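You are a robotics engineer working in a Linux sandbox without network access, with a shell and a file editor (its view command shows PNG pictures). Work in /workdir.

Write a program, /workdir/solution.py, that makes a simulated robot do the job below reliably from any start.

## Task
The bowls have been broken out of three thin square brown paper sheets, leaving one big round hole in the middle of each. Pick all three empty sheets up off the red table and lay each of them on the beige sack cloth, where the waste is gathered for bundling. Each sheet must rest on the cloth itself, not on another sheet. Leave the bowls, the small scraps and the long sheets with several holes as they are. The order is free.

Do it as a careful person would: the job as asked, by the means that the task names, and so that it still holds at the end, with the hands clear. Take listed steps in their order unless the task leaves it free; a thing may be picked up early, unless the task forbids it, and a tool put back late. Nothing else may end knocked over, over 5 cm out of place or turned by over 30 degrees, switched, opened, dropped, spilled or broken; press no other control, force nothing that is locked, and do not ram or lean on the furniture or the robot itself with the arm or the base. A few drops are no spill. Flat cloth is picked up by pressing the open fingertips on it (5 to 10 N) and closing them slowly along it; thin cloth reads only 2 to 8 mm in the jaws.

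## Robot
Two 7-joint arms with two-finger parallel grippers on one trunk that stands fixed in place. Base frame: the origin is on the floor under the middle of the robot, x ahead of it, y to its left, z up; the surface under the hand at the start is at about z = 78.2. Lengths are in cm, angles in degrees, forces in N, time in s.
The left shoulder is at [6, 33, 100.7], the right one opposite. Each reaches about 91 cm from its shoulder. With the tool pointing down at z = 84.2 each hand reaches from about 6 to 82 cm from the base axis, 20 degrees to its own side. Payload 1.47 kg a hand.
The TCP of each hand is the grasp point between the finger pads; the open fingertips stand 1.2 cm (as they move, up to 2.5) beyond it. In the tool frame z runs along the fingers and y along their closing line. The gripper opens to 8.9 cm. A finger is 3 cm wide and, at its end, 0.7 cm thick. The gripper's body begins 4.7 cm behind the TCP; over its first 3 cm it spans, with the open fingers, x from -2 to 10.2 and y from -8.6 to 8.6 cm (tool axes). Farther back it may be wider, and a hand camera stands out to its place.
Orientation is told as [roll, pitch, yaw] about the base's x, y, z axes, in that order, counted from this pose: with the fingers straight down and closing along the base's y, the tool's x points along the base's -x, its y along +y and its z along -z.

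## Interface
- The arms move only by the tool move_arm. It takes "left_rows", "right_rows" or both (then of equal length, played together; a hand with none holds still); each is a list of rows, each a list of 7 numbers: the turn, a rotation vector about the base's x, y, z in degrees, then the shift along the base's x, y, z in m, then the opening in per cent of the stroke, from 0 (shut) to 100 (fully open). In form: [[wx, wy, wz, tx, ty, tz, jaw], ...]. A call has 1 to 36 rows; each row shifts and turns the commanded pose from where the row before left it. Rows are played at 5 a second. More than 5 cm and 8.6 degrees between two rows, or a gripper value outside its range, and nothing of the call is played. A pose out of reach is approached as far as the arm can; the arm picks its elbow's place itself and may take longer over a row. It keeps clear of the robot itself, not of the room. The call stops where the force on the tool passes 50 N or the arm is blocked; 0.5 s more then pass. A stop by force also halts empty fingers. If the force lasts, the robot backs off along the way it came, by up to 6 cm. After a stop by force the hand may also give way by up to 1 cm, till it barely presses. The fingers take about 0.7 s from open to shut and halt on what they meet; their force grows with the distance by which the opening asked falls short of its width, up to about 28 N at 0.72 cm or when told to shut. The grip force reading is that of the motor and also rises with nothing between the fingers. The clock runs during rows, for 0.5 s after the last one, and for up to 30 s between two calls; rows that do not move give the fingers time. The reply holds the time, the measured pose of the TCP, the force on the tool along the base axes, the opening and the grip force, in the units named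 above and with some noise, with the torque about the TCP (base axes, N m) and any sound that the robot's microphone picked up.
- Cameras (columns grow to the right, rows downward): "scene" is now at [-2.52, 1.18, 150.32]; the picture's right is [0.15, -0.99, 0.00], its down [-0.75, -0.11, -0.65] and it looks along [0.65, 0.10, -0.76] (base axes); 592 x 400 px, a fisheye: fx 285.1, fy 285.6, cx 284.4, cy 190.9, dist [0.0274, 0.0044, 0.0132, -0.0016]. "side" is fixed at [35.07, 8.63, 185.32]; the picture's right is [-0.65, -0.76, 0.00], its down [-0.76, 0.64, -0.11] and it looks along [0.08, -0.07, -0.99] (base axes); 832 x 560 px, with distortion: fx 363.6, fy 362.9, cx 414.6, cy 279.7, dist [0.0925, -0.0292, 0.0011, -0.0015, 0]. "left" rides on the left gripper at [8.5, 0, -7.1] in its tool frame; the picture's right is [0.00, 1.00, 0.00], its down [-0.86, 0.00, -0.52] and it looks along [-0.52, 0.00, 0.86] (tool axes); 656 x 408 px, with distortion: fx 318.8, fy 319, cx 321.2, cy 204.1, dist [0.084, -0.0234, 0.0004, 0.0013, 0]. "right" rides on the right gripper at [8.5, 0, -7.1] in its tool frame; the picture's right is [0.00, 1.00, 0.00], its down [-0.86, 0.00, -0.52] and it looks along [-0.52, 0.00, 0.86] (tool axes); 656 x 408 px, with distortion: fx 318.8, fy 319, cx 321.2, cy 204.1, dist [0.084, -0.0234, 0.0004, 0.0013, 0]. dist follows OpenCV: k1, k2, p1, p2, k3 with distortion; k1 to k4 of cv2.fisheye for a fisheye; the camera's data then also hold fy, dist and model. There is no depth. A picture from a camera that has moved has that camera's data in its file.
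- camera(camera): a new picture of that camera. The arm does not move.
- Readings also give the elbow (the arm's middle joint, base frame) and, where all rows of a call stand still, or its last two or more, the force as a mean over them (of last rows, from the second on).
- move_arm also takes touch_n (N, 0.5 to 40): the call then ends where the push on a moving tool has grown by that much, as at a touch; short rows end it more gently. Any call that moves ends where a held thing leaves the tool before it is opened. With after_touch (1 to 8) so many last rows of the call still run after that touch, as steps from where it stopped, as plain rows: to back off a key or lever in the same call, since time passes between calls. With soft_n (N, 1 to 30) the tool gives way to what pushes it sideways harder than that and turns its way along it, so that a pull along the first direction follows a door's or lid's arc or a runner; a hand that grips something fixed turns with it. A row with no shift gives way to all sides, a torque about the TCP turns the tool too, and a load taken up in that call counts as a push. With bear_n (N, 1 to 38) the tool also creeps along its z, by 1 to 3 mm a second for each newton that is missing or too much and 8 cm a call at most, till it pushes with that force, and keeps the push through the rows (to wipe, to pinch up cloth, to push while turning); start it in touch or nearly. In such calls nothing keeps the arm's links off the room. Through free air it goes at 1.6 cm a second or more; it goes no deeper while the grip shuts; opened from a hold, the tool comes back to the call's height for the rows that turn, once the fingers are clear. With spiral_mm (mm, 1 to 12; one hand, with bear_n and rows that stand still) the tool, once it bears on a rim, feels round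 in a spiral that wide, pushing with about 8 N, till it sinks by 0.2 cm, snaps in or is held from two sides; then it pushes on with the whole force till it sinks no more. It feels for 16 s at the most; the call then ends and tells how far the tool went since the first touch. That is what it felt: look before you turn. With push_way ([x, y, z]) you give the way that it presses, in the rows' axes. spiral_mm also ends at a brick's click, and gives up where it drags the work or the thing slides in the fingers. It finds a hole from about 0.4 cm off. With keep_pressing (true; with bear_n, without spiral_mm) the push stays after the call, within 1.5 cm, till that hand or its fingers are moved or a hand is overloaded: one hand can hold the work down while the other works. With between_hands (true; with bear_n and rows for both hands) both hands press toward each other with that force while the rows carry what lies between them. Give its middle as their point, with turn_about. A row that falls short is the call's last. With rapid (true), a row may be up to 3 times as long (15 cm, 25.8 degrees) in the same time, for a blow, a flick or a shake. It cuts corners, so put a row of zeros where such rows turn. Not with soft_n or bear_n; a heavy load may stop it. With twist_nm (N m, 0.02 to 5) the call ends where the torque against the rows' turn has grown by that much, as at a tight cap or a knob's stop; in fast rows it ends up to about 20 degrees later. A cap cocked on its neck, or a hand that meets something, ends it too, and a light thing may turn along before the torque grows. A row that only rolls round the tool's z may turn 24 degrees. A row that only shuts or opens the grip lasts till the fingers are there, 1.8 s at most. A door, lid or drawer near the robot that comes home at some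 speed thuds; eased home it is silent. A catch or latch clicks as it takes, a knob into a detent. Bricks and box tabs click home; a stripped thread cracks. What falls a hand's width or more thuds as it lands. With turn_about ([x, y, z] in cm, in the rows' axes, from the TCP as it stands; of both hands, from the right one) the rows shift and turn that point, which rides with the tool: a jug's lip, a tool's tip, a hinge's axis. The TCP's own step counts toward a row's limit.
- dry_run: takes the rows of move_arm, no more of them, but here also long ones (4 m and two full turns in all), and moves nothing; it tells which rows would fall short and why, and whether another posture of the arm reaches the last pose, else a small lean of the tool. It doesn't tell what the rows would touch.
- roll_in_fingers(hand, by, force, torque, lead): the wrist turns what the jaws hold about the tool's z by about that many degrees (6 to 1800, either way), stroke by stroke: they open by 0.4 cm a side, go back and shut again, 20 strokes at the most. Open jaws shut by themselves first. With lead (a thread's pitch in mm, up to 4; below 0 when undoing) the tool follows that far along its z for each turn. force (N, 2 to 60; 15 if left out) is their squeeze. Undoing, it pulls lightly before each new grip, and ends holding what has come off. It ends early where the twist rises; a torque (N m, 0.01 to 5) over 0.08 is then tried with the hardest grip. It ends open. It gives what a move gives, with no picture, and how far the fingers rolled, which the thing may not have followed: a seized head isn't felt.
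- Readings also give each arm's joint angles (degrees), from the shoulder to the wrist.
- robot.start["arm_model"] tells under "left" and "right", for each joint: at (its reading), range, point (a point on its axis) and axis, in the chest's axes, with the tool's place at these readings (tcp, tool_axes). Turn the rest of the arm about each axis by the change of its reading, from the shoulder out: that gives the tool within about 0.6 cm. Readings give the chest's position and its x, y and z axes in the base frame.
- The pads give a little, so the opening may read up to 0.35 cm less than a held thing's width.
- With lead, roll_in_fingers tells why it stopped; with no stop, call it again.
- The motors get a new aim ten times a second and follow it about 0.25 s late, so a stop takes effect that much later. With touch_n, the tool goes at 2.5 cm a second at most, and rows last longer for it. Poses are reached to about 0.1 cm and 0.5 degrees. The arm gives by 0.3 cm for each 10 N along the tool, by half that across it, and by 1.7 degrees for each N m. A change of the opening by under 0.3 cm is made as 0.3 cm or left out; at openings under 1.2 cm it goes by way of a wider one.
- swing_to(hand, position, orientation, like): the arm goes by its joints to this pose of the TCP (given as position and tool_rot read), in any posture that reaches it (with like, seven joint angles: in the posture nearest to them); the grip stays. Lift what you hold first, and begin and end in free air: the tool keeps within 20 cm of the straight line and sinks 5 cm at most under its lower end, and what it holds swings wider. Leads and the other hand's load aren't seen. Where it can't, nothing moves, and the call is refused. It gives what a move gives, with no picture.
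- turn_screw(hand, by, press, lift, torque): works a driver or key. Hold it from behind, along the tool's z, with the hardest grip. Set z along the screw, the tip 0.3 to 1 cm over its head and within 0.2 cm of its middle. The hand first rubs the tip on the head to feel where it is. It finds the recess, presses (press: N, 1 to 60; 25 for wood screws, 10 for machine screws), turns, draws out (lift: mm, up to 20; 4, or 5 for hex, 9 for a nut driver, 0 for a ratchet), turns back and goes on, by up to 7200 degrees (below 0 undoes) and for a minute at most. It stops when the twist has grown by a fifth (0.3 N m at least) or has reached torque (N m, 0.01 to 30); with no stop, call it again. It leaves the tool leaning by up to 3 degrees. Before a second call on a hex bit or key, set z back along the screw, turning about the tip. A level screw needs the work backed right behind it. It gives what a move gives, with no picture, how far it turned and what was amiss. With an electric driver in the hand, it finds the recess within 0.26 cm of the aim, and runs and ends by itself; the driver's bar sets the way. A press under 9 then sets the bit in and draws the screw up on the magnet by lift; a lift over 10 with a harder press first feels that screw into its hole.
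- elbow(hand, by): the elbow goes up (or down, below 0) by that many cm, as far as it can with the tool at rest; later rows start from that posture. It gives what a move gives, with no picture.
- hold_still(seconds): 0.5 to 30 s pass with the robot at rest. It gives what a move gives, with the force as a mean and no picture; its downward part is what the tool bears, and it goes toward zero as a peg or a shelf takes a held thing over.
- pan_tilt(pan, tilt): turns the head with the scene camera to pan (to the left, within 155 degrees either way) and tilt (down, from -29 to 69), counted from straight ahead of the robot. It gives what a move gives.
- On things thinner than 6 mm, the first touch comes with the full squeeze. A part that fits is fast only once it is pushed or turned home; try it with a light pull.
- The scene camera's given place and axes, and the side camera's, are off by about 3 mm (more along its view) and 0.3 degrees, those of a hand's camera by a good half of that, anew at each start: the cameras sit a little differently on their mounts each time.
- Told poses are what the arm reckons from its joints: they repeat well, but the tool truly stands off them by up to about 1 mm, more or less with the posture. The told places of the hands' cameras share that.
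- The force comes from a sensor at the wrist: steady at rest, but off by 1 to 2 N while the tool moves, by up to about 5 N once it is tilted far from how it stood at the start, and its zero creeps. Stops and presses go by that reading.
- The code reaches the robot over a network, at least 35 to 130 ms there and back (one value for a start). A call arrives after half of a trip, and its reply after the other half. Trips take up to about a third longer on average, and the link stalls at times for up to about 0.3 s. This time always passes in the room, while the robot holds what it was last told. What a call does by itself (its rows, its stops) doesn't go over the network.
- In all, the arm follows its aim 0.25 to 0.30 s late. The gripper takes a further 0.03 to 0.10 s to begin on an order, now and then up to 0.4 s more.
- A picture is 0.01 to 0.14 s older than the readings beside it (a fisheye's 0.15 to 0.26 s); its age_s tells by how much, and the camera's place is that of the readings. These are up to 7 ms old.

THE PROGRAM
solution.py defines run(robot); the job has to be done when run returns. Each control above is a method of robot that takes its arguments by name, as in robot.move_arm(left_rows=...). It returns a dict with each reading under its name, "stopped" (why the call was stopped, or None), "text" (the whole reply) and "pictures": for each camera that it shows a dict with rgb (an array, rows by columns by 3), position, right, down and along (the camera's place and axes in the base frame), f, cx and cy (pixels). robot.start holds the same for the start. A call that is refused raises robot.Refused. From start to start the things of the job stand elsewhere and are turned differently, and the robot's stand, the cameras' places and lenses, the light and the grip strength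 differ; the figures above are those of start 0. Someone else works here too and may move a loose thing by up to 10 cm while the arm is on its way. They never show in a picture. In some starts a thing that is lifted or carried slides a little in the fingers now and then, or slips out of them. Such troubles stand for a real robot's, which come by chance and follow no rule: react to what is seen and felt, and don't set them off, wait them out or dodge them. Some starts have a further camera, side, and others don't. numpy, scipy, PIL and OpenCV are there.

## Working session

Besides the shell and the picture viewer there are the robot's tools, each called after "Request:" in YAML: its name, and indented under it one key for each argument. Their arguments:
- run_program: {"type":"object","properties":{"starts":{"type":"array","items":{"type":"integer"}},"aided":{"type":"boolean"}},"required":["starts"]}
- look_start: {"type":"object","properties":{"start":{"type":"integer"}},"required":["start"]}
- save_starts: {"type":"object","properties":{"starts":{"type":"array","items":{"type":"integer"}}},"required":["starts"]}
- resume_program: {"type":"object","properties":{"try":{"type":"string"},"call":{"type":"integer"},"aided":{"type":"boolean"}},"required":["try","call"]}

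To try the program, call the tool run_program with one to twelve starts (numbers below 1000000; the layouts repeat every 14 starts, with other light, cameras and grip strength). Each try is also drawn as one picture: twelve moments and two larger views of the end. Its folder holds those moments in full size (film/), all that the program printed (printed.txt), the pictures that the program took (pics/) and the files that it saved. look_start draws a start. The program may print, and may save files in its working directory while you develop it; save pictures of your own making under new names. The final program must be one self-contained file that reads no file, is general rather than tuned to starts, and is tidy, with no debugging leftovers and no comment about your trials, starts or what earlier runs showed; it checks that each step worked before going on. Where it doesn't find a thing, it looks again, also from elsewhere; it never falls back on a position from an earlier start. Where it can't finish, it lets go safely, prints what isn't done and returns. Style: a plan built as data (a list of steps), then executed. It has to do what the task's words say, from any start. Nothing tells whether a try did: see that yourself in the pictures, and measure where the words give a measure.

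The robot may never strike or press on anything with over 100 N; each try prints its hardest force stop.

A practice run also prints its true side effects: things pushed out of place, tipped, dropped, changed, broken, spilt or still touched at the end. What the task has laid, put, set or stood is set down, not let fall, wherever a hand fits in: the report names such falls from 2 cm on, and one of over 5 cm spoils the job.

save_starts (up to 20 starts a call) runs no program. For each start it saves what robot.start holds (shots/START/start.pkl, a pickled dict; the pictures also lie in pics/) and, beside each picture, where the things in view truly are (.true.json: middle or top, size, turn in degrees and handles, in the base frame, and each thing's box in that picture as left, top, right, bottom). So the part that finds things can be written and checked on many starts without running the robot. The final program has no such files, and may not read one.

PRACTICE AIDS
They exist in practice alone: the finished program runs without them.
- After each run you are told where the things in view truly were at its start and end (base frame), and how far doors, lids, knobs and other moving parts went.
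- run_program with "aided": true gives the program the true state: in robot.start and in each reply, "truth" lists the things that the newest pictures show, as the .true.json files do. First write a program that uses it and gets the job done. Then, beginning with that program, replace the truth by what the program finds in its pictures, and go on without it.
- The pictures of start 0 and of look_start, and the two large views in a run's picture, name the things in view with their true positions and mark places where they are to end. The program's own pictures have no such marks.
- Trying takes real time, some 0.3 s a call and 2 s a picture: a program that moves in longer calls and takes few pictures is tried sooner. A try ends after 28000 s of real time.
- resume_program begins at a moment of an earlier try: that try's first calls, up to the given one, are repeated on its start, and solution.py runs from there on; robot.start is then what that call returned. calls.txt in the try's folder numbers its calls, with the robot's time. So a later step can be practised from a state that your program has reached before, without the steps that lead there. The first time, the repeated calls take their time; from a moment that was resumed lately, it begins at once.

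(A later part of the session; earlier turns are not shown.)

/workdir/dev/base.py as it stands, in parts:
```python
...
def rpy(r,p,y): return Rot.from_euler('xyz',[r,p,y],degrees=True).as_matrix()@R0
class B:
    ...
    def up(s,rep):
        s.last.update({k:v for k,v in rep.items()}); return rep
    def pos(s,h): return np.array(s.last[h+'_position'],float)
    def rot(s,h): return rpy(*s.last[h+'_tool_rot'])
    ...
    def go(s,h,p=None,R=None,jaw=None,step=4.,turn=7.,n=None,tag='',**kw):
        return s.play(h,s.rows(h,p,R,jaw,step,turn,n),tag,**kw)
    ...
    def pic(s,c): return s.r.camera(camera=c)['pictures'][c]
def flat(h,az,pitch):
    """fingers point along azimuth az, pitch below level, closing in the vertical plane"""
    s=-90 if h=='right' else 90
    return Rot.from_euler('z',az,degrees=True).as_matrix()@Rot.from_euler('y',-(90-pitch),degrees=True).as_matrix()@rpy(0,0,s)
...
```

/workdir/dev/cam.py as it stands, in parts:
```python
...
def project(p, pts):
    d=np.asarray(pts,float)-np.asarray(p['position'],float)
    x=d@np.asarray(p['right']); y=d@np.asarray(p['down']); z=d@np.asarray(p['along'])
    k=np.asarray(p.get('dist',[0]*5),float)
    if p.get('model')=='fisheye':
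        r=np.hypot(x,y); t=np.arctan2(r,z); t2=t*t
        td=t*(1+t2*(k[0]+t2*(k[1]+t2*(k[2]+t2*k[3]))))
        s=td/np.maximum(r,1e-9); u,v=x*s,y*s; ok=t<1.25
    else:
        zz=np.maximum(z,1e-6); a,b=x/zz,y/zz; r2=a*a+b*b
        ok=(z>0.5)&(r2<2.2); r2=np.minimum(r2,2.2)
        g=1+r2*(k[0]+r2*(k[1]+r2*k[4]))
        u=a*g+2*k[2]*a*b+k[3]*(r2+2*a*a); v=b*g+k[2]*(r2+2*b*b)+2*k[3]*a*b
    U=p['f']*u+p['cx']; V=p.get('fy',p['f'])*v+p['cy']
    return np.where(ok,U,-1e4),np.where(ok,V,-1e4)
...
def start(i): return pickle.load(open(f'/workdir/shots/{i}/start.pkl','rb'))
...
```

View /workdir/dev/t.png

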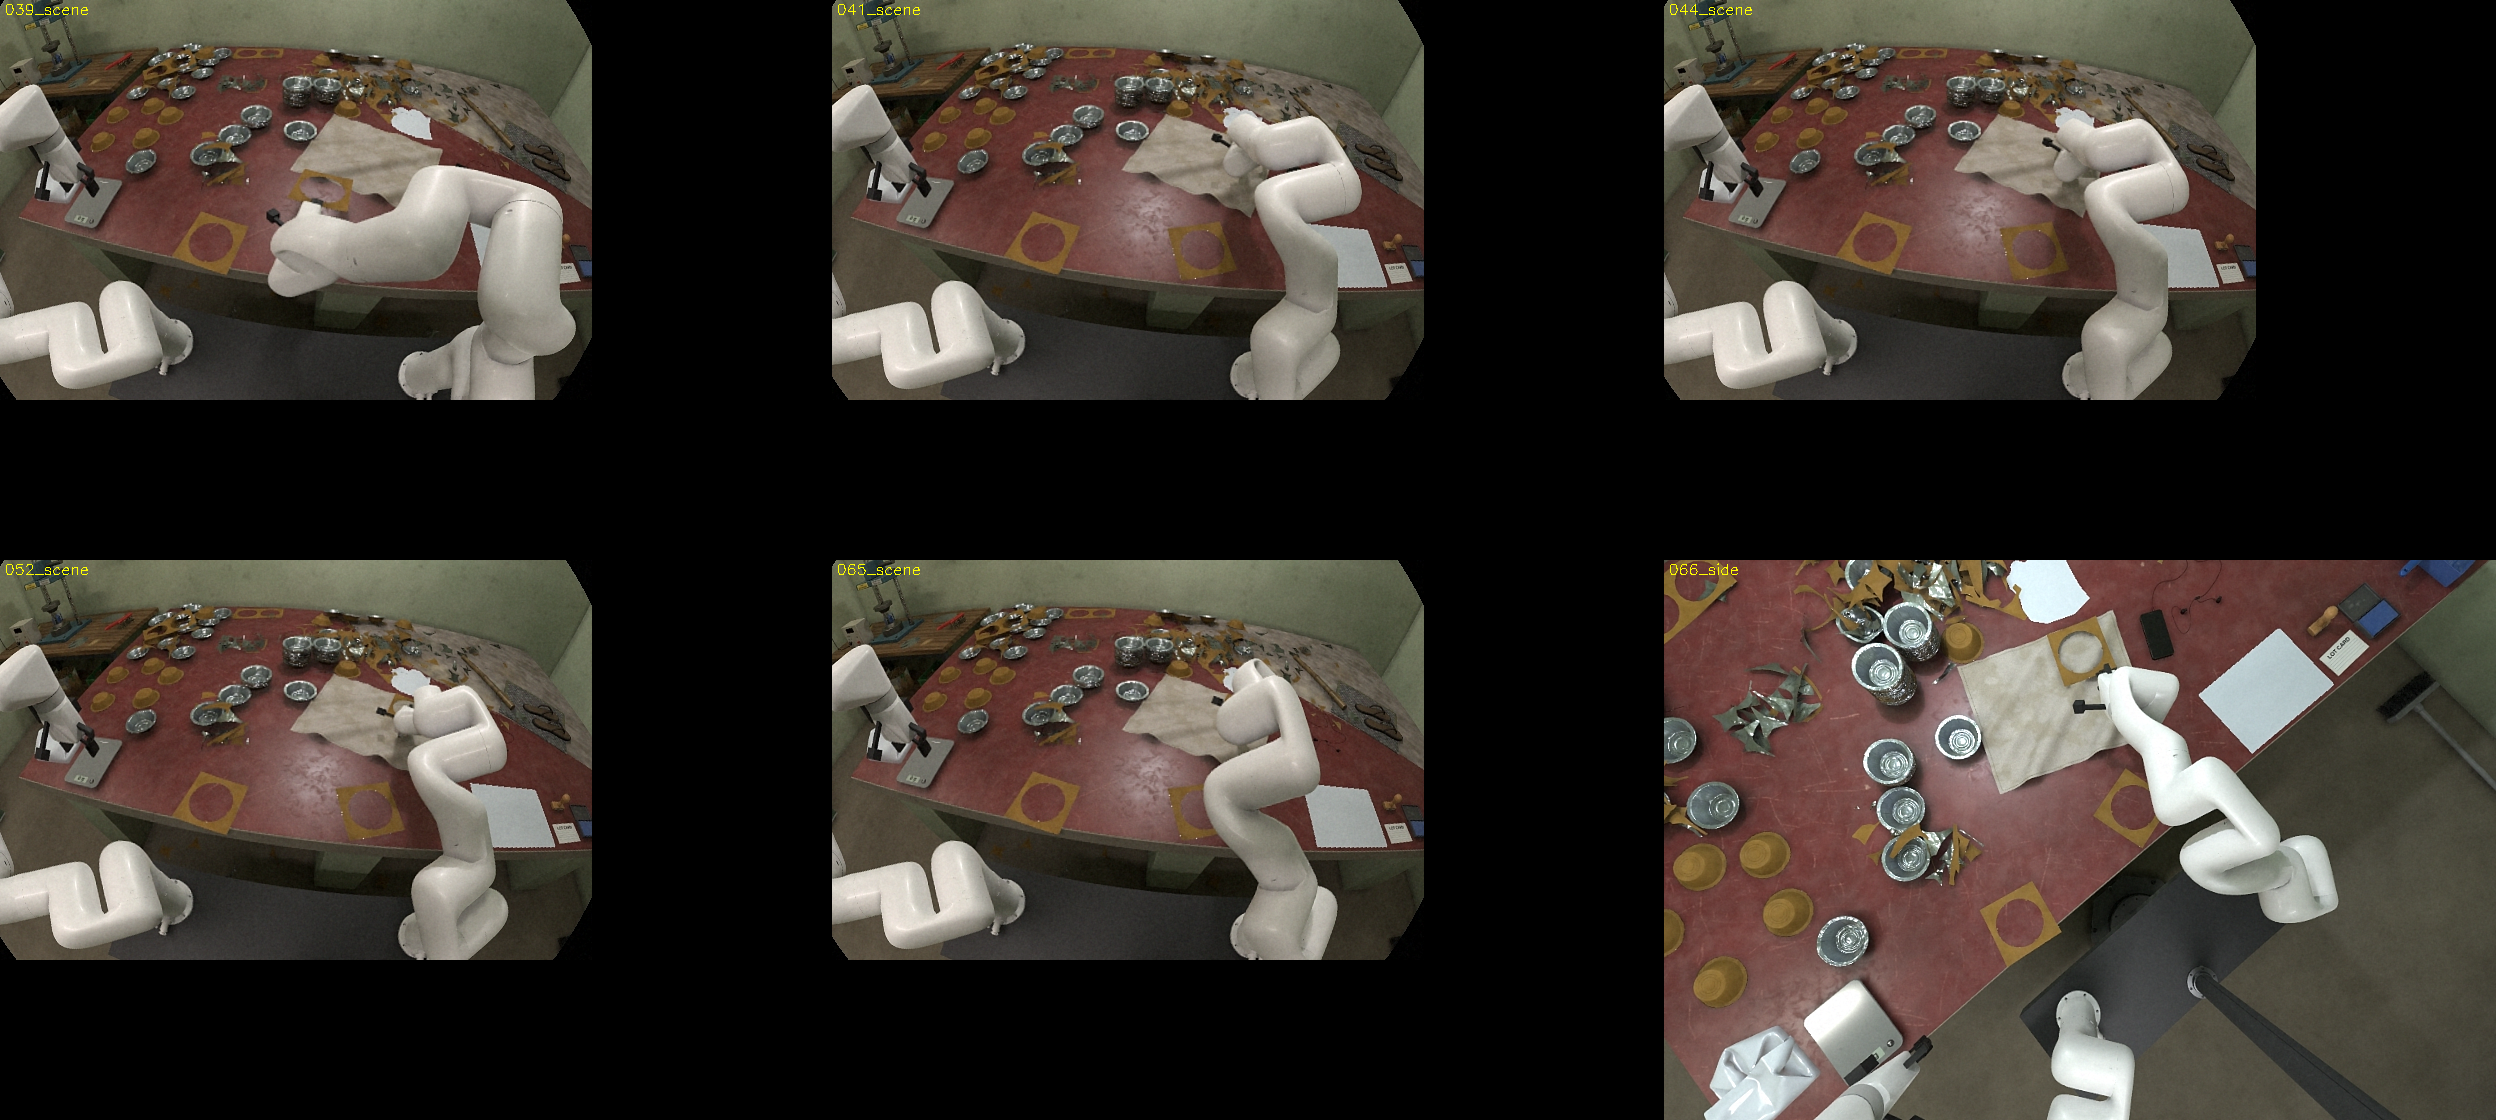

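Request:
save_starts:
  starts: [14,15,16,17,18,19,20,21,22,23,24,25,26,27,28,29,30,31,32,33]

```text
shots/14: start.pkl, pics/000_scene.true.json, pics/000_right.true.json, pics/000_left.true.json, pics/000_side.true.json
shots/15: start.pkl, pics/000_scene.true.json, pics/000_right.true.json, pics/000_left.true.json, pics/000_side.true.json
shots/16: start.pkl, pics/000_scene.true.json, pics/000_right.true.json, pics/000_left.true.json, pics/000_side.true.json
shots/17: start.pkl, pics/000_scene.true.json, pics/000_right.true.json, pics/000_left.true.json, pics/000_side.true.json
shots/18: start.pkl, pics/000_scene.true.json, pics/000_right.true.json, pics/000_left.true.json, pics/000_side.true.json
shots/19: start.pkl, pics/000_scene.true.json, pics/000_right.true.json, pics/000_left.true.json, pics/000_side.true.json
shots/20: start.pkl, pics/000_scene.true.json, pics/000_right.true.json, pics/000_left.true.json, pics/000_side.true.json
shots/21: start.pkl, pics/000_scene.true.json, pics/000_right.true.json, pics/000_left.true.json, pics/000_side.true.json
shots/22: start.pkl, pics/000_scene.true.json, pics/000_right.true.json, pics/000_left.true.json, pics/000_side.true.json
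shots/23: start.pkl, pics/000_scene.true.json, pics/000_right.true.json, pics/000_left.true.json, pics/000_side.true.json
shots/24: start.pkl, pics/000_scene.true.json, pics/000_right.true.json, pics/000_left.true.json, pics/000_side.true.json
shots/25: start.pkl, pics/000_scene.true.json, pics/000_right.true.json, pics/000_left.true.json, pics/000_side.true.json
shots/26: start.pkl, pics/000_scene.true.json, pics/000_right.true.json, pics/000_left.true.json, pics/000_side.true.json
shots/27: start.pkl, pics/000_scene.true.json, pics/000_right.true.json, pics/000_left.true.json, pics/000_side.true.json
shots/28: start.pkl, pics/000_scene.true.json, pics/000_right.true.json, pics/000_left.true.json, pics/000_side.true.json
shots/29: start.pkl, pics/000_scene.true.json, pics/000_right.true.json, pics/000_left.true.json, pics/000_side.true.json
shots/30: start.pkl, pics/000_scene.true.json, pics/000_right.true.json, pics/000_left.true.json, pics/000_side.true.json
shots/31: start.pkl, pics/000_scene.true.json, pics/000_right.true.json, pics/000_left.true.json, pics/000_side.true.json
shots/32: start.pkl, pics/000_scene.true.json, pics/000_right.true.json, pics/000_left.true.json, pics/000_side.true.json
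shots/33: start.pkl, pics/000_scene.true.json, pics/000_right.true.json, pics/000_left.true.json, pics/000_side.true.json
```

```bash
cd /workdir/dev; cat > stats.py <<'E'
from cam import *
import glob
def truth(i):
    out={}
    for f in glob.glob(f'/workdir/shots/{i}/pics/*.true.json'):
        for t in json.load(open(f))['things']:
            out[(t['name'],tuple(t['centre']))]=t
    return list(out.values())
def samp(p,pts):
    U,V=project(p,pts); H,W=p['rgb'].shape[:2]
    ok=(U>1)&(U<W-2)&(V>1)&(V<H-2)
    return p['rgb'][np.round(V[ok]).astype(int),np.round(U[ok]).astype(int)].astype(float)
if __name__=='__main__':
  for i in range(34):
    s=start(i); T=truth(i); line=f'{i:2d} '
    for c in ('scene','right'):
        p=s['pictures'][c]; A={'sheet':[],'table':[],'cloth':[]}
        a=np.linspace(0,6.28,60)
        for t in T:
            ring=lambda r,z: np.array(t['centre'])*[1,1,0]+np.stack([r*np.cos(a),r*np.sin(a),0*a+z],1)
            if 'pressed' in t['name']: A['sheet'].append(samp(p,ring(7.8,78.4))); A['table'].append(samp(p,ring(4,78.2)))
            if 'sack' in t['name']: A['cloth'].append(samp(p,ring(12,79)))
        for k,v in A.items():
            v=np.vstack(v)
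            if len(v)<5: line+=f' {k[0]}: -'; continue
            m=np.median(v,0); S=m.sum()
            line+=f' {k[0]}:{m[0]:3.0f},{m[1]:3.0f},{m[2]:3.0f} y{(m[1]-m[2])/S:5.2f} r{(m[0]-m[1])/S:5.2f}'
        line+=' |'
    print(line)
E
python3 stats.py
```

```text
 0  s:121, 90, 46 y 0.17 r 0.12 t:106, 73, 68 y 0.02 r 0.13 c:153,142,124 y 0.04 r 0.03 | s:112, 86, 44 y 0.17 r 0.11 t:101, 65, 62 y 0.01 r 0.16 c:149,143,130 y 0.03 r 0.01 |
 1  s:131, 98, 48 y 0.18 r 0.12 t:107, 63, 56 y 0.03 r 0.19 c:170,160,136 y 0.05 r 0.02 | s:143,114, 54 y 0.19 r 0.09 t:123, 74, 66 y 0.03 r 0.19 c:188,184,162 y 0.04 r 0.01 |
 2  s:118, 93, 49 y 0.17 r 0.09 t:102, 68, 63 y 0.02 r 0.15 c:158,156,141 y 0.03 r 0.00 | s:125, 97, 48 y 0.18 r 0.10 t:109, 69, 63 y 0.02 r 0.17 c:171,163,146 y 0.04 r 0.02 |
 3  s:133,102, 57 y 0.15 r 0.11 t:112, 75, 74 y 0.00 r 0.14 c:164,155,147 y 0.02 r 0.02 | s:167,133, 73 y 0.16 r 0.09 t:140, 89, 88 y 0.00 r 0.16 c:211,208,198 y 0.02 r 0.01 |
 4  s:151,116, 58 y 0.18 r 0.11 t:125, 83, 74 y 0.03 r 0.15 c:184,176,151 y 0.05 r 0.02 | s:147,114, 56 y 0.19 r 0.10 t:122, 76, 68 y 0.03 r 0.17 c:187,182,158 y 0.04 r 0.01 |
 5  s:103, 85, 47 y 0.16 r 0.08 t: 86, 58, 58 y 0.00 r 0.14 c:137,141,136 y 0.01 r-0.01 | s:154,125, 67 y 0.17 r 0.08 t:124, 81, 79 y 0.01 r 0.15 c:196,196,183 y 0.02 r 0.00 |
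 6  s:100, 68, 28 y 0.20 r 0.16 t: 85, 47, 38 y 0.06 r 0.22 c:132,115, 90 y 0.07 r 0.05 | s:107, 83, 38 y 0.20 r 0.11 t: 91, 55, 48 y 0.04 r 0.19 c:152,147,124 y 0.06 r 0.01 |
 7  s:120, 93, 48 y 0.17 r 0.10 t:100, 60, 56 y 0.02 r 0.18 c:155,150,136 y 0.03 r 0.01 | s:130, 93, 44 y 0.18 r 0.14 t:107, 59, 53 y 0.03 r 0.22 c:180,160,139 y 0.04 r 0.04 |
 8  s:140,110, 58 y 0.17 r 0.10 t:116, 76, 70 y 0.02 r 0.16 c:182,178,160 y 0.04 r 0.01 | s:144,112, 58 y 0.17 r 0.10 t:117, 75, 69 y 0.02 r 0.16 c:184,176,157 y 0.04 r 0.01 |
 9  s:143,110, 56 y 0.17 r 0.11 t:125, 83, 76 y 0.02 r 0.15 c:188,180,158 y 0.04 r 0.02 | s:142,108, 55 y 0.18 r 0.11 t:121, 77, 71 y 0.02 r 0.16 c:191,183,164 y 0.04 r 0.01 |
10  s:128,105, 54 y 0.18 r 0.08 t:104, 68, 62 y 0.03 r 0.15 c:148,152,137 y 0.03 r-0.01 | s:126,103, 54 y 0.17 r 0.08 t:100, 66, 65 y 0.00 r 0.15 c:160,164,156 y 0.02 r-0.01 |
11  s:129, 96, 52 y 0.16 r 0.12 t:108, 65, 60 y 0.02 r 0.19 c:166,157,140 y 0.04 r 0.02 | s:140,104, 51 y 0.18 r 0.12 t:109, 65, 59 y 0.03 r 0.19 c:173,162,144 y 0.04 r 0.02 |
12  s:140,105, 52 y 0.18 r 0.12 t:117, 72, 62 y 0.04 r 0.18 c:177,168,143 y 0.05 r 0.02 | s:123, 94, 46 y 0.18 r 0.11 t:105, 63, 55 y 0.04 r 0.19 c:164,157,136 y 0.05 r 0.02 |
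13  s:121, 92, 47 y 0.17 r 0.11 t: 98, 61, 56 y 0.02 r 0.17 c:146,141,126 y 0.04 r 0.01 | s:110, 83, 41 y 0.18 r 0.12 t: 93, 57, 53 y 0.02 r 0.18 c:146,138,124 y 0.03 r 0.02 |
14  s:152,116, 59 y 0.17 r 0.11 t:135, 97, 90 y 0.02 r 0.12 c:184,176,154 y 0.04 r 0.02 | s:152,114, 54 y 0.19 r 0.12 t:132, 80, 70 y 0.04 r 0.18 c:196,180,154 y 0.05 r 0.03 |
15  s:129, 99, 49 y 0.18 r 0.11 t:103, 63, 55 y 0.04 r 0.18 c:166,162,139 y 0.05 r 0.01 | s:114, 85, 37 y 0.20 r 0.12 t: - c:158,148,123 y 0.06 r 0.02 |
16  s:128, 95, 48 y 0.17 r 0.12 t:109, 69, 63 y 0.02 r 0.17 c:165,154,136 y 0.04 r 0.02 | s:124, 90, 42 y 0.19 r 0.13 t:103, 60, 53 y 0.03 r 0.20 c:164,148,128 y 0.05 r 0.04 |
17  s:154,113, 58 y 0.17 r 0.13 t:129, 78, 69 y 0.03 r 0.18 c:190,172,146 y 0.05 r 0.03 | s:163,120, 57 y 0.19 r 0.13 t:138, 81, 72 y 0.03 r 0.20 c:207,190,164 y 0.05 r 0.03 |
18  s:137,107, 60 y 0.15 r 0.10 t:115, 77, 74 y 0.01 r 0.14 c:171,166,150 y 0.03 r 0.01 | s:127, 98, 49 y 0.18 r 0.11 t:105, 69, 64 y 0.02 r 0.15 c:162,156,142 y 0.03 r 0.01 |
19  s:127,101, 63 y 0.13 r 0.09 t:103, 66, 72 y-0.02 r 0.15 c:162,160,164 y-0.01 r 0.00 | s:126, 96, 47 y 0.18 r 0.12 t: - c:175,164,144 y 0.04 r 0.02 |
20  s:140,110, 61 y 0.16 r 0.10 t:121, 79, 74 y 0.02 r 0.15 c:183,180,162 y 0.03 r 0.00 | s:124, 99, 48 y 0.19 r 0.09 t:103, 68, 61 y 0.03 r 0.15 c:165,164,144 y 0.04 r 0.00 |
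21  s:122,100, 54 y 0.17 r 0.08 t:101, 64, 63 y 0.00 r 0.16 c:153,156,146 y 0.02 r-0.01 | s:121, 97, 51 y 0.17 r 0.09 t: 98, 66, 64 y 0.01 r 0.14 c:157,158,149 y 0.02 r-0.00 |
22  s:124,103, 60 y 0.15 r 0.07 t:102, 69, 70 y-0.00 r 0.14 c:158,162,158 y 0.01 r-0.01 | s:129,103, 55 y 0.17 r 0.09 t:105, 66, 66 y 0.00 r 0.16 c:167,167,159 y 0.02 r 0.00 |
23  s:125, 95, 51 y 0.16 r 0.11 t:107, 70, 66 y 0.01 r 0.15 c:166,157,144 y 0.03 r 0.02 | s:119, 91, 45 y 0.18 r 0.11 t:103, 64, 59 y 0.02 r 0.17 c:169,160,144 y 0.03 r 0.02 |
24  s:137,106, 57 y 0.16 r 0.10 t:111, 67, 63 y 0.02 r 0.18 c:175,168,152 y 0.03 r 0.01 | s:170,134, 70 y 0.17 r 0.10 t:143, 96, 91 y 0.02 r 0.14 c:202,198,180 y 0.03 r 0.01 |
25  s:109, 84, 46 y 0.16 r 0.10 t: 92, 55, 54 y 0.00 r 0.18 c:142,137,129 y 0.02 r 0.01 | s:118, 96, 51 y 0.17 r 0.09 t:101, 69, 69 y 0.00 r 0.13 c:169,173,166 y 0.01 r-0.01 |
26  s:121, 93, 48 y 0.17 r 0.11 t:101, 61, 56 y 0.02 r 0.18 c:160,152,137 y 0.03 r 0.02 | s:120, 95, 47 y 0.18 r 0.09 t: 97, 62, 58 y 0.02 r 0.16 c:166,164,150 y 0.03 r 0.00 |
27  s:116, 89, 45 y 0.18 r 0.11 t: 93, 57, 52 y 0.02 r 0.18 c:148,140,126 y 0.03 r 0.02 | s:121, 96, 49 y 0.18 r 0.09 t: 98, 61, 58 y 0.01 r 0.17 c:162,157,144 y 0.03 r 0.01 |
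28  s:121, 86, 43 y 0.17 r 0.14 t:108, 73, 64 y 0.04 r 0.14 c:140,124,102 y 0.06 r 0.04 | s:132, 91, 41 y 0.19 r 0.16 t:107, 61, 52 y 0.04 r 0.21 c:168,147,121 y 0.06 r 0.05 |
29  s:143,111, 57 y 0.17 r 0.10 t:116, 71, 65 y 0.02 r 0.18 c:177,171,154 y 0.03 r 0.01 | s:115, 86, 39 y 0.19 r 0.12 t: 87, 48, 42 y 0.03 r 0.22 c:165,154,134 y 0.04 r 0.03 |
30  s:126, 98, 51 y 0.17 r 0.10 t:108, 72, 68 y 0.01 r 0.14 c:162,156,143 y 0.03 r 0.01 | s:120, 91, 44 y 0.18 r 0.11 t: 99, 63, 57 y 0.03 r 0.16 c:154,146,128 y 0.04 r 0.02 |
31  s:132, 99, 52 y 0.17 r 0.12 t:110, 69, 65 y 0.02 r 0.17 c:169,158,144 y 0.03 r 0.02 | s:132,101, 52 y 0.17 r 0.11 t:112, 72, 69 y 0.01 r 0.16 c:168,162,146 y 0.03 r 0.01 |
32  s:115, 89, 50 y 0.15 r 0.10 t: 95, 61, 62 y-0.00 r 0.16 c:143,137,130 y 0.02 r 0.01 | s:127, 96, 50 y 0.17 r 0.11 t:103, 63, 61 y 0.01 r 0.18 c:163,154,142 y 0.03 r 0.02 |
33  s:142,110, 62 y 0.15 r 0.10 t:118, 74, 73 y 0.00 r 0.17 c:184,176,167 y 0.02 r 0.01 | s:172,128, 65 y 0.17 r 0.12 t: - c:219,199,176 y 0.04 r 0.03 |
```

```bash
cd /workdir/dev; cat > p1_head.py <<'E'
"""Lay the three holed paper sheets side by side on the sack cloth.

A sheet is too thin to pinch off the table, so it is slid by its hole part way over the
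table's front edge, taken there by its faces, carried low, and laid down far edge first.
Lengths are in cm, angles in degrees, places in the robot's base frame.
"""
from dataclasses import dataclass

import cv2
import numpy as np
from scipy import ndimage
from scipy.optimize import least_squares
from scipy.spatial.transform import Rotation

UP = np.array([0.0, 0.0, 1.0])

SHEET_COUNT = 3
HALF_SIDE = 9.0
HOLE_RADIUS = 6.5
SHEET_RISE = 0.25           # a sheet's middle plane over the table
CLOTH_RISE = 0.5            # the cloth's hem over the table
LAID_RISE = 1.5             # a sheet's middle plane on the wavy cloth
TABLE_GUESS = 78.2          # replaced by the height felt at the first touch

BROWN = 0.065               # yellowness, over the table's, from which a pixel is paper
RED = 0.06                  # redness from which a pixel is table


class Failed(Exception):
    """A step did not do what it should."""


def turn(axis, degrees):
    return Rotation.from_euler(axis, degrees, degrees=True).as_matrix()


def heading(degrees):
    return turn("z", degrees)[:, 0]


def wrap(degrees, period):
    return (degrees + period / 2) % period - period / 2


def on_level(point, z):
    return np.array([point[0], point[1], z], float)


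def apart(a, b):
    return float(np.hypot(a[0] - b[0], a[1] - b[1]))


E
cat > p2_vision.py <<'E'
# ---------------------------------------------------------------------------- seeing

@dataclass
class Patch:
    """A flat rectangle: its middle, its axes (columns, the last one normal), its half sides."""
    centre: np.ndarray
    axes: np.ndarray
    half: tuple = (HALF_SIDE, HALF_SIDE)

    @property
    def yaw(self):
        return float(np.degrees(np.arctan2(self.axes[1, 0], self.axes[0, 0])))

    def world(self, local):
        return self.centre + np.asarray(local, float) @ self.axes[:, :2].T

    def local(self, points):
        return (np.asarray(points, float) - self.centre) @ self.axes[:, :2]

    def corners(self):
        return self.world(np.array([[1, 1], [-1, 1], [-1, -1], [1, -1]]) * self.half)

    def grid(self, cell):
        """Points all over the patch; the first index runs along its first axis."""
        a, b = (np.arange(-h, h + cell / 2, cell) for h in self.half)
        return self.world(np.stack(np.meshgrid(a, b, indexing="ij"), axis=-1))

    def margin(self, other):
        """How far the other patch stays inside this one (below 0: it sticks out)."""
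        return float((np.array(self.half) - np.abs(self.local(other.corners()))).min())

    def gap(self, other):
        """The clear width between two patches, seen from above (below 0: they overlap)."""
        ways = np.array([heading(p.yaw + k) for p in (self, other) for k in (0, 90)]).T
        a, b = self.corners() @ ways, other.corners() @ ways
        return float(np.maximum(a.min(0) - b.max(0), b.min(0) - a.max(0)).max())


class View:
    """One picture, with its colours split into the measures that tell the things apart."""

    def __init__(self, picture):
        self.picture = picture
        self.position = np.array(picture["position"], float)
        self.axes = np.array([picture[k] for k in ("right", "down", "along")], float).T
        r, g, b = cv2.split(cv2.GaussianBlur(picture["rgb"].astype(np.float32), (0, 0), 0.7))
        self.light = r + g + b
        self.red = (r - g) / (self.light + 100)
        self.yellow = (g - b) / (self.light + 100)
        table = (self.red > RED) & (self.red > 2 * self.yellow)
        if table.sum() > 500:
            self.yellow -= np.median(self.yellow[table])

    def pixels(self, points):
        """Columns and rows of base-frame points; far outside where the lens cannot see them."""
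        p = self.picture
        x, y, z = np.moveaxis((points - self.position) @ self.axes, -1, 0)
        k = list(p.get("dist", [])) + [0.0] * 5
        off = np.arctan2(np.hypot(x, y), z)
        if p.get("model") == "fisheye":
            seen = off < 1.1
            bent = off * np.polyval([k[3], k[2], k[1], k[0], 1.0], off ** 2)
            u, v = (w * bent / np.maximum(np.hypot(x, y), 1e-9) for w in (x, y))
        else:
            seen = off < 0.95
            a, b = (np.where(seen, w / np.maximum(z, 1e-9), 0.0) for w in (x, y))
            r2 = a * a + b * b
            gain = np.polyval([k[4], k[1], k[0], 1.0], r2)
            u = a * gain + 2 * k[2] * a * b + k[3] * (r2 + 2 * a * a)
            v = b * gain + 2 * k[3] * a * b + k[2] * (r2 + 2 * b * b)
        return (np.where(seen, p["f"] * u + p["cx"], -99.0),
                np.where(seen, p.get("fy", p["f"]) * v + p["cy"], -99.0))

    def sample(self, points, *layers):
        """The layers' values at base-frame points, NaN outside the picture."""
        columns, rows = self.pixels(points)
        values = [ndimage.map_coordinates(layer, [rows, columns], order=1, cval=np.nan)
                  for layer in layers]
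        return values if len(values) > 1 else values[0]


def sheet_template(yaw, cell):
    """Weights that sum to 1 over a brown square with a clear hole and clear surroundings."""
    span = np.arange(-16, 16 + cell / 2, cell)
    local = np.stack(np.meshgrid(span, span, indexing="ij"), axis=-1) @ turn("z", yaw)[:2, :2]
    radius, box = np.linalg.norm(local, axis=-1), np.abs(local).max(-1)
    paper = (radius > HOLE_RADIUS + 0.3) & (box < HALF_SIDE - 0.3)
    hole = radius < HOLE_RADIUS - 0.8
    around = (box > HALF_SIDE + 0.8) & (box < HALF_SIDE + 2.2)
    weights = paper / paper.sum() - 0.7 * hole / hole.sum() - 0.5 * around / around.sum()
    return weights.astype(np.float32)


def find_sheets(view, area, least=0.5):
    """The sheets that lie in the plane of a patch, best match first."""
    cell, yaws = 0.5, np.arange(-45, 45, 5.0)
    points = area.grid(cell)
    brown = (view.sample(points, view.yellow) > BROWN).astype(np.float32)
    scores = np.array([cv2.filter2D(brown, -1, sheet_template(yaw, cell),
                                    borderType=cv2.BORDER_CONSTANT) for yaw in yaws])
    sheets = []
    while scores.max() > least:
        k, i, j = np.unravel_index(scores.argmax(), scores.shape)
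        sheets.append(Patch(points[i, j], area.axes @ turn("z", yaws[k])))
        scores[:, np.linalg.norm(points - points[i, j], axis=-1) < 7.0] = 0.0
    return sheets


def sheet_outline():
    """Points along a sheet's sides and hole, and the way off the paper at each."""
    along = np.linspace(-7.5, 7.5, 16)
    sides = [heading(a)[:2] for a in (0, 90, 180, 270)]
    spokes = [heading(a)[:2] for a in np.arange(0, 360, 6)]
    points = [HALF_SIDE * n + t * np.array([-n[1], n[0]]) for n in sides for t in along]
    points += [HOLE_RADIUS * n for n in spokes]
    return np.array(points), np.array([n for n in sides for _ in along] + [-n for n in spokes])


def trace_outline(view, sheet, reach):
    """Which outline points have a paper edge within reach, and where those edges are."""
    points, ways = sheet_outline()
    offsets = np.linspace(-reach, reach, 31)
    probes = sheet.world(points[:, None] + offsets[:, None] * ways[:, None])
    profile = view.sample(probes, view.yellow)
    inner, outer = profile[:, :3].mean(1), profile[:, -3:].mean(1)
    found = (inner > BROWN) & (inner - outer > 0.035) & np.isfinite(profile).all(1)
    share = np.clip((profile[found] - outer[found, None]) / (inner - outer)[found, None], 0, 1)
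    shift = reach * (2 * share.mean(1) - 1)
    return found, sheet.world(points[found] + shift[:, None] * ways[found])


def fit_sheet(view, sheet, loose=False, least=0.4):
    """Fit the outline to the picture: in the sheet's plane, or also in height and tilt."""
    _, ways = sheet_outline()
    on_hole = np.arange(len(ways)) >= 64
    first, change = sheet, np.zeros(6)
    stiffness = np.array([0, 0, 0.25, 0.03, 0.03, 0] if loose else [0, 0, 50, 50, 50, 0])

    def changed(c):
        twist = Rotation.from_rotvec(c[3:], degrees=True).as_matrix()
        return Patch(first.centre + first.axes @ c[:3], first.axes @ twist)

    def misses(c, found, rays):
        pose = changed(c)
        normal = pose.axes[:, 2]
        depth = (pose.centre - view.position) @ normal / (rays @ normal)
        hits = pose.local(view.position + depth[:, None] * rays)
        return np.where(on_hole[found], np.linalg.norm(hits, axis=1) - HOLE_RADIUS,
                        (hits * ways[found]).sum(1) - HALF_SIDE)

    for reach in (1.4, 1.1, 0.9):
        found, edges = trace_outline(view, sheet, reach)
        if found.mean() < least * 0.6:
            return None
        rays = edges - view.position
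        change = least_squares(lambda c: np.r_[misses(c, found, rays), stiffness * c], change,
                               loss="soft_l1", f_scale=0.25).x
        sheet = changed(change)
    agreeing = (np.abs(misses(change, found, rays)) < 0.5).sum()
    return sheet if agreeing >= least * len(ways) else None


def find_edge(view, z, y_from, y_to):
    """The table's front edge as the factors of x = a * y + b, or None."""
    cell = 0.1
    strip = Patch(np.array([32.0, (y_from + y_to) / 2, z]), np.eye(3), (20, (y_to - y_from) / 2))
    points = strip.grid(cell)[:, ::5]
    red, yellow = view.sample(points, view.red, view.yellow)
    table = ndimage.binary_opening((red > RED) & (yellow < 0.035), np.ones((12, 1)))
    rows, columns = table.argmax(0), np.arange(table.shape[1])
    before = np.maximum(rows - 8, 0)
    bare = (rows > 8) & (red[before, columns] < 0.7 * RED)
    x, y = points[rows[bare], columns[bare], :2].T
    if len(x) < 12:
        return None
    lines = [(a, b) for a in np.linspace(-0.15, 0.15, 31) for b in (x - a * y)[::2]]
    near = max((np.abs(x - a * y - b) < 0.35 for a, b in lines), key=np.sum)
    if near.sum() < max(12, 0.5 * len(x)) or np.ptp(y[near]) < 12:
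        return None
    return np.polyfit(y[near], x[near], 1)


def fit_rectangle(points, votes, patch):
    """Turn a patch and move its sides, so that it holds the largest sum of votes."""
    near = np.all(np.abs(patch.local(points)) < np.array(patch.half) + 7, axis=-1) & (votes != 0)
    points, votes = points[near], votes[near]
    fits = []
    for yaw in patch.yaw + np.arange(-8, 8.1, 0.5):
        frame = Patch(patch.centre, turn("z", yaw))
        local = frame.local(points)
        bounds = np.array([[-h, h] for h in patch.half])
        for axis in (0, 1, 0, 1):
            low, high = bounds[1 - axis]
            band = (local[:, 1 - axis] > low) & (local[:, 1 - axis] < high)
            order = np.argsort(local[band, axis])
            places, total = local[band, axis][order], np.cumsum(votes[band][order])
            start = np.where(places < 0, total, np.inf).argmin()
            end = np.where(places > 0, total, -np.inf).argmax()
            bounds[axis] = places[start], places[end]
        fits.append((total[end] - total[start],
                     Patch(frame.world(bounds.mean(1)), frame.axes, tuple(np.ptp(bounds, 1) / 2))))
    return max(fits, key=lambda fit: fit[0])[1]


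def find_cloth(view, z, sheets, rough=None):
    """The largest beige rectangle in reach; its first axis points away from the robot."""
    cell = 0.5
    points = Patch(np.array([80.0, 0.0, z]), np.eye(3), (50, 80)).grid(cell)
    red, yellow, light = view.sample(points, view.red, view.yellow, view.light)
    covered = np.zeros(red.shape, bool)
    for sheet in sheets:
        covered |= np.abs(sheet.local(points)).max(-1) < HALF_SIDE + 1.0
    table = (red > RED) & (yellow < 0.035)
    if not table.any():
        return None
    usual = np.median(light[table])
    beige = (red - yellow < 0.45 * np.median((red - yellow)[table])) & (light > 1.1 * usual)
    beige &= (yellow > -0.005) & (yellow < BROWN) & ~covered
    if rough is None:
        solid = ndimage.binary_opening(ndimage.binary_closing(beige | covered, iterations=2),
                                       iterations=6)
        labels, count = ndimage.label(solid)
        if not count:
            return None
        largest = 1 + np.argmax(ndimage.sum(beige, labels, range(1, count + 1)))
        spots = points[labels == largest][:, :2].astype(np.float32)
        middle, sides, angle = cv2.minAreaRect(spots)
        yaw = wrap(angle, 90)
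        sides = sides[::-1] if round((angle - yaw) / 90) % 2 else sides
        rough = Patch(on_level(middle, z), turn("z", yaw), (sides[0] / 2, sides[1] / 2))
    hidden = covered | ~(light > 0.45 * usual)
    votes = np.where(hidden, 0.0, np.where(beige, 1.0, -1.0))
    if min(rough.half) < HALF_SIDE:
        return None
    cloth = fit_rectangle(points, votes, fit_rectangle(points, votes, rough))
    inside = np.all(np.abs(cloth.local(points)) < cloth.half, axis=-1)
    if min(cloth.half) < 1.8 * HALF_SIDE or votes[inside].sum() < 0.6 * (~hidden)[inside].sum():
        return None
    return cloth


E
cat > tv.py <<'E'
import time,sys
exec(open('p1_head.py').read()+open('p2_vision.py').read())
from cam import start
from stats import truth
for i in range(34):
    s=start(i); T=truth(i); t0=time.time()
    S=[t for t in T if 'pressed' in t['name']]; C=[t for t in T if 'sack' in t['name']][0]
    line=f'{i:2d}'
    for c in ('scene','right'):
        v=View(s['pictures'][c])
        sh=find_sheets(v,Patch(np.array([65,0,78.45]),np.eye(3),(50,75)))
        line+=f' {c[0]}:'
        for q in sh:
            f=fit_sheet(v,q)
            if f is None: line+=f' [nofit {q.centre[:2]}]'; continue
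            t=min(S,key=lambda t:apart(t['centre'],f.centre)); e=f.centre-t['centre']
            line+=f' ({e[0]:.1f},{e[1]:.1f},{wrap(f.yaw-t["yaw"],90):.0f})'
        e=find_edge(v,78.2,-50,50)
        line+=' E'+('-' if e is None else f'{e[0]:.3f},{e[1]:.1f}')
        cl=find_cloth(v,78.7,[])
        line+=' C'+('-' if cl is None else f'{(cl.centre-C["centre"])[:2].round(1)} {cl.yaw:.0f} {np.round(cl.half,1)}')
    print(line,f'{time.time()-t0:.1f}s')
E
python3 tv.py
```

```text
 0 s: (-0.4,0.3,0) (-0.2,-0.0,-1) (-0.4,0.2,1) E-0.002,29.1 C- r: (-0.1,0.1,-0) E- C[0.2 1.3] -19 [19.8 23.2] 0.5s
 1 s: (0.3,-0.2,-1) (0.3,0.5,1) (0.1,0.1,-0) E0.000,24.6 C- r: (-0.4,0.4,-2) E- C[-0.1  0.8] -19 [19.9 23.6] 0.5s
 2 s: (0.5,-0.2,-1) (0.3,-0.3,0) (0.5,-0.4,-1) E-0.002,30.1 C[ 1.  -0.4] -20 [20.3 25.2] r: (-0.2,0.1,-1) (-0.2,-0.3,-1) E- C[0.3 0.7] -19 [19.9 23.5] 0.5s
 3 s: (0.2,-0.0,-0) (-0.1,0.6,1) (-0.1,0.1,-2) E0.001,29.7 C[0.2 1. ] -20 [20.  24.2] r: (0.0,-0.3,-1) (-0.2,-0.4,-1) E- C[0.8 0.4] -19 [20.1 23.8] 0.5s
 4 s: (0.2,0.0,-1) (0.1,-0.1,-0) (0.0,-0.2,-0) E0.003,29.6 C[1.5 1.7] -16 [20.9 23.6] r: (-0.2,0.2,-0) (-0.2,-0.1,-1) E- C[0.2 0.5] -20 [19.7 23.9] 0.5s
 5 s: (0.3,0.6,1) (0.1,0.5,-1) (0.3,0.3,-1) E0.001,24.9 C[0.6 0.2] -21 [20.3 25.1] r: E- C[0.2 0.1] -20 [20.  24.8] 0.4s
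 6 s: (0.2,0.4,0) (0.3,0.3,-0) (0.1,0.6,-1) E-0.002,29.3 C[35.3 71.5] -8 [19.2 36. ] r: (-0.0,0.2,1) E- C[0.6 0.9] -19 [20.1 23.8] 0.5s
 7 s: (0.3,0.3,0) (0.2,0.1,-1) (-0.0,0.4,-1) E0.000,29.7 C- r: (0.2,0.2,-1) (-0.1,0.7,-1) E- C[1.  1.3] -20 [20. 24.] 0.5s
 8 s: (0.1,0.1,2) (0.0,0.7,-1) (0.3,0.5,0) E-0.002,24.8 C[3.1 7.5] -20 [19.9 31.5] r: E- C[0.6 0.5] -22 [19.9 24.9] 0.4s
 9 s: (-0.0,-0.5,-0) (-0.2,-0.3,-0) (0.1,-0.4,-1) E-0.004,29.4 C[1.  0.3] -20 [20.4 24.5] r: (-0.3,-0.2,-1) (-0.2,-0.3,-2) E0.006,29.6 C[ 0.3 -0.5] -22 [20.1 24.5] 0.5s
10 s: (0.2,-0.0,1) (0.3,0.4,-0) (0.1,0.3,-0) E-0.000,25.0 C[ 7.7 -2.4] -22 [27.7 24.7] r: (-0.1,-0.1,-1) E- C[0.2 0.2] -19 [19.9 24.1] 0.5s
11 s: (1.4,0.8,-0) (1.0,0.1,-1) (1.1,0.5,-1) E0.004,30.4 C[ 8.3 -2.8] -23 [26.6 25. ] r: (-0.0,0.1,0) E- C[0.2 1.1] -18 [19.4 23.6] 0.5s
12 s: (0.0,0.3,-0) (-0.1,0.1,0) (-0.3,0.2,-2) E0.001,29.3 C- r: E- C[0.6 1.7] -18 [19.8 23.8] 0.5s
13 s: (0.1,-0.4,-1) (0.2,-0.2,0) (0.3,-0.1,-1) E0.002,24.7 C[ 19.4 -16.8] -50 [47.2 18.1] r: E- C[1.2 0.1] -20 [20.3 24.8] 0.5s
14 s: (-0.3,0.4,0) (0.1,0.2,-1) (-0.2,0.3,2) E-0.007,29.4 C[ 22.5 -16.5] 42 [19.4 49.5] r: (-0.1,0.1,-1) (-0.2,0.5,-0) E0.002,29.3 C[0.8 0.8] -20 [20.1 24.1] 0.6s
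15 s: (-0.2,0.0,-1) (-0.1,0.4,1) (-0.1,0.2,1) E0.002,24.4 C[0.5 0.4] -23 [20.1 24.7] r: E- C[0.6 0.8] -20 [20.1 24.3] 0.5s
16 s: (-0.1,-0.1,1) (0.3,0.2,-0) (-0.1,-0.1,-2) E-0.004,29.6 C- r: (-0.1,0.1,-0) (-0.2,-0.2,-1) E0.002,29.3 C[0.1 0.8] -19 [19.9 23.5] 0.5s
17 s: (0.6,0.7,-0) (0.7,0.6,-0) (0.5,0.5,-1) E-0.004,29.8 C[ 21.7 -14.4] 44 [17.8 47.7] r: (-0.3,0.2,-1) (-0.2,0.0,-0) E- C[0.4 0.6] -21 [20.  23.9] 0.5s
18 s: (0.1,0.9,-0) (0.3,1.0,0) (0.4,0.7,1) E-0.004,29.8 C- r: (-0.3,0.1,-1) E- C[0.3 1.6] -18 [19.9 24.3] 0.5s
19 s: (0.8,-1.0,-1) (0.3,-0.3,1) (0.4,-0.5,-0) E-0.007,24.9 C[ 2.4 -0.4] -20 [20.7 24.6] r: E- C[-0.1 -0.1] -20 [19.8 24.6] 0.5s
20 s: (1.2,0.2,0) (0.9,0.0,-1) (1.0,0.4,-2) E0.001,30.5 C[ 2. -0.] -21 [20.3 24.7] r: (0.2,0.1,1) E- C[1.  0.2] -22 [20.3 24.8] 0.5s
21 s: (0.1,-0.1,0) (0.3,0.0,-1) (0.0,0.2,-1) E-0.003,29.9 C[0.8 0.9] -20 [20.3 24.2] r: (-0.3,-0.1,-0) E- C[0.6 2.2] -18 [19.9 23.6] 0.5s
22 s: (0.5,-0.1,-1) (0.4,-0.1,2) (0.7,-0.0,-1) E-0.002,25.2 C[1.4 0.4] -22 [20.1 24.7] r: E- C[0.5 0.6] -19 [20.1 24. ] 0.5s
23 s: (0.3,0.0,-0) (0.2,0.3,1) (0.5,0.1,-1) E-0.005,29.8 C[-1.6 -9.5] -16 [20.7 35.3] r: (-0.4,-0.1,-0) (-0.4,-0.1,-1) E- C[-0.1  0.5] -19 [19.9 23.8] 0.6s
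24 s: (0.1,0.4,1) (0.2,0.7,-0) (0.0,0.4,-2) E-0.001,24.6 C- r: (-0.3,-0.3,-0) (-0.4,0.0,-2) E- C[0.4 0.3] -19 [20.1 23.9] 0.6s
25 s: (0.4,0.2,-0) (0.3,0.5,-0) (0.2,0.3,-0) E0.000,29.9 C- r: (-0.3,0.2,-1) (-0.2,0.3,-0) E- C[0.4 1.6] -19 [19.8 22.9] 0.5s
26 s: (0.3,0.5,-1) (-0.1,0.7,-3) (0.2,0.4,1) E0.002,29.6 C[29.9 75.5] 14 [22.5 42. ] r: (-0.2,0.1,-1) E- C[0.3 0.6] -20 [19.9 24.2] 0.5s
27 s: (0.2,0.1,-1) (0.3,0.4,-0) (0.4,0.5,-1) E0.002,24.8 C- r: E- C[0.6 1.3] -18 [19.9 23.2] 0.6s
28 s: (1.0,0.2,-0) (1.1,-0.3,-1) (0.9,0.2,-0) E-0.000,30.2 C- r: (-0.4,-0.0,-3) E- C[0.3 0.9] -20 [20.  23.8] 0.5s
29 s: (0.1,-0.2,-0) (-0.1,-0.2,1) (0.0,-0.3,1) E-0.001,24.6 C[ 0.1 -0.6] -20 [20.2 24.8] r: E- C[1.1 0.5] -20 [20.3 25.5] 0.5s
30 s: (0.3,0.0,-0) (0.0,0.3,-1) (0.4,-0.0,-1) E0.007,29.8 C[-0.1 -2.1] -21 [20.1 27.1] r: (-0.2,0.1,-0) E- C[-0.5  2.3] -18 [18.6 24.2] 0.5s
31 s: (0.3,0.4,-0) (0.2,0.3,-0) (0.1,0.2,-0) E-0.000,29.5 C[ 13.7 -16.3] 30 [19.4 43.5] r: (-0.2,-0.0,-1) E- C[-0.9  1.2] -19 [18.8 23.2] 0.6s
32 s: (0.1,-0.0,0) (0.5,-0.1,-0) (0.5,-0.2,-1) E-0.006,29.8 C[1.3 0.4] -21 [19.9 24.3] r: (-0.1,0.1,-1) E- C[0.2 0.6] -19 [19.9 23.8] 0.5s
33 s: (0.5,-0.0,1) (0.8,-0.2,-1) (0.5,-0.1,-0) E-0.005,25.0 C[4.3 7.4] -19 [20.1 31.9] r: E- C[ 1.1 -0.5] -23 [20.2 24.6] 0.5s
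```

```bash
cd /workdir; cat > dev/e5.py <<'E'
def run(robot):
    b=B(robot)
    b.go('left',[20,62,108],rpy(0,0,0))
    h='right'
    b.go(h,[20,-62,108],rpy(0,0,0))
    b.up(robot.pan_tilt(pan=-8,tilt=48)); b.pic('scene')
    b.go(h,[34,5,96],rpy(0,0,0),jaw=45)
    p0,Ra=b.pos(h),b.rot(h)
    def seg(p0,Ra,p,R,j):
        w=Rot.from_matrix(R@Ra.T).as_rotvec(degrees=True)
        return [*map(float,w),*map(float,(np.array(p)-p0)/100),j]
    for edge in (24,29):
      for az in (-25,-15,-5,10,25,40,55,65,75,85):
        line=f'{edge} az{az:4d}: '
        for y in (-15,-10,-5,0,5,10,15,20,25):
            a=np.radians(az); d=np.array([np.cos(a),np.sin(a),0]); l=np.array([-d[1],d[0],0])
            s=np.clip(0.2*az,-4,5.5)
            R=flat(h,az,30); p=np.array([edge+3.2,y,78.8])-7.8*d+s*l
            pre=p-4.5*R[:,2]
            path=[(p0,Ra,45.),(np.array([38,y,94.]),R,45.),(pre+[0,0,6],R,45.),(pre,R,45.),(p,R,45.),(p+[0,0,4.5],flat(h,az,15),10.),(p+[12,0,8],flat(h,az,15),0.)]
            r=robot.dry_run(right_rows=[seg(A[0],A[1],Bb[0],Bb[1],Bb[2]) for A,Bb in zip(path,path[1:])])
            t=r['text']
            if 'every row' in t: line+='   ok    '
            else:
                import re
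                m=re.search(r'\(row (\d): (.*?);.*?short by ([\d.]+)',t)
                line+=f" {m.group(1)}{'B' if 'body' in m.group(2) else 'A' if 'other' in m.group(2) else 'J'+m.group(2)[6] if 'joint' in m.group(2) else '?'}{m.group(3)}".ljust(9) if m else t
        print(line)
E
cat dev/base.py dev/e5.py > solution.py
```

```text
(no output)
```

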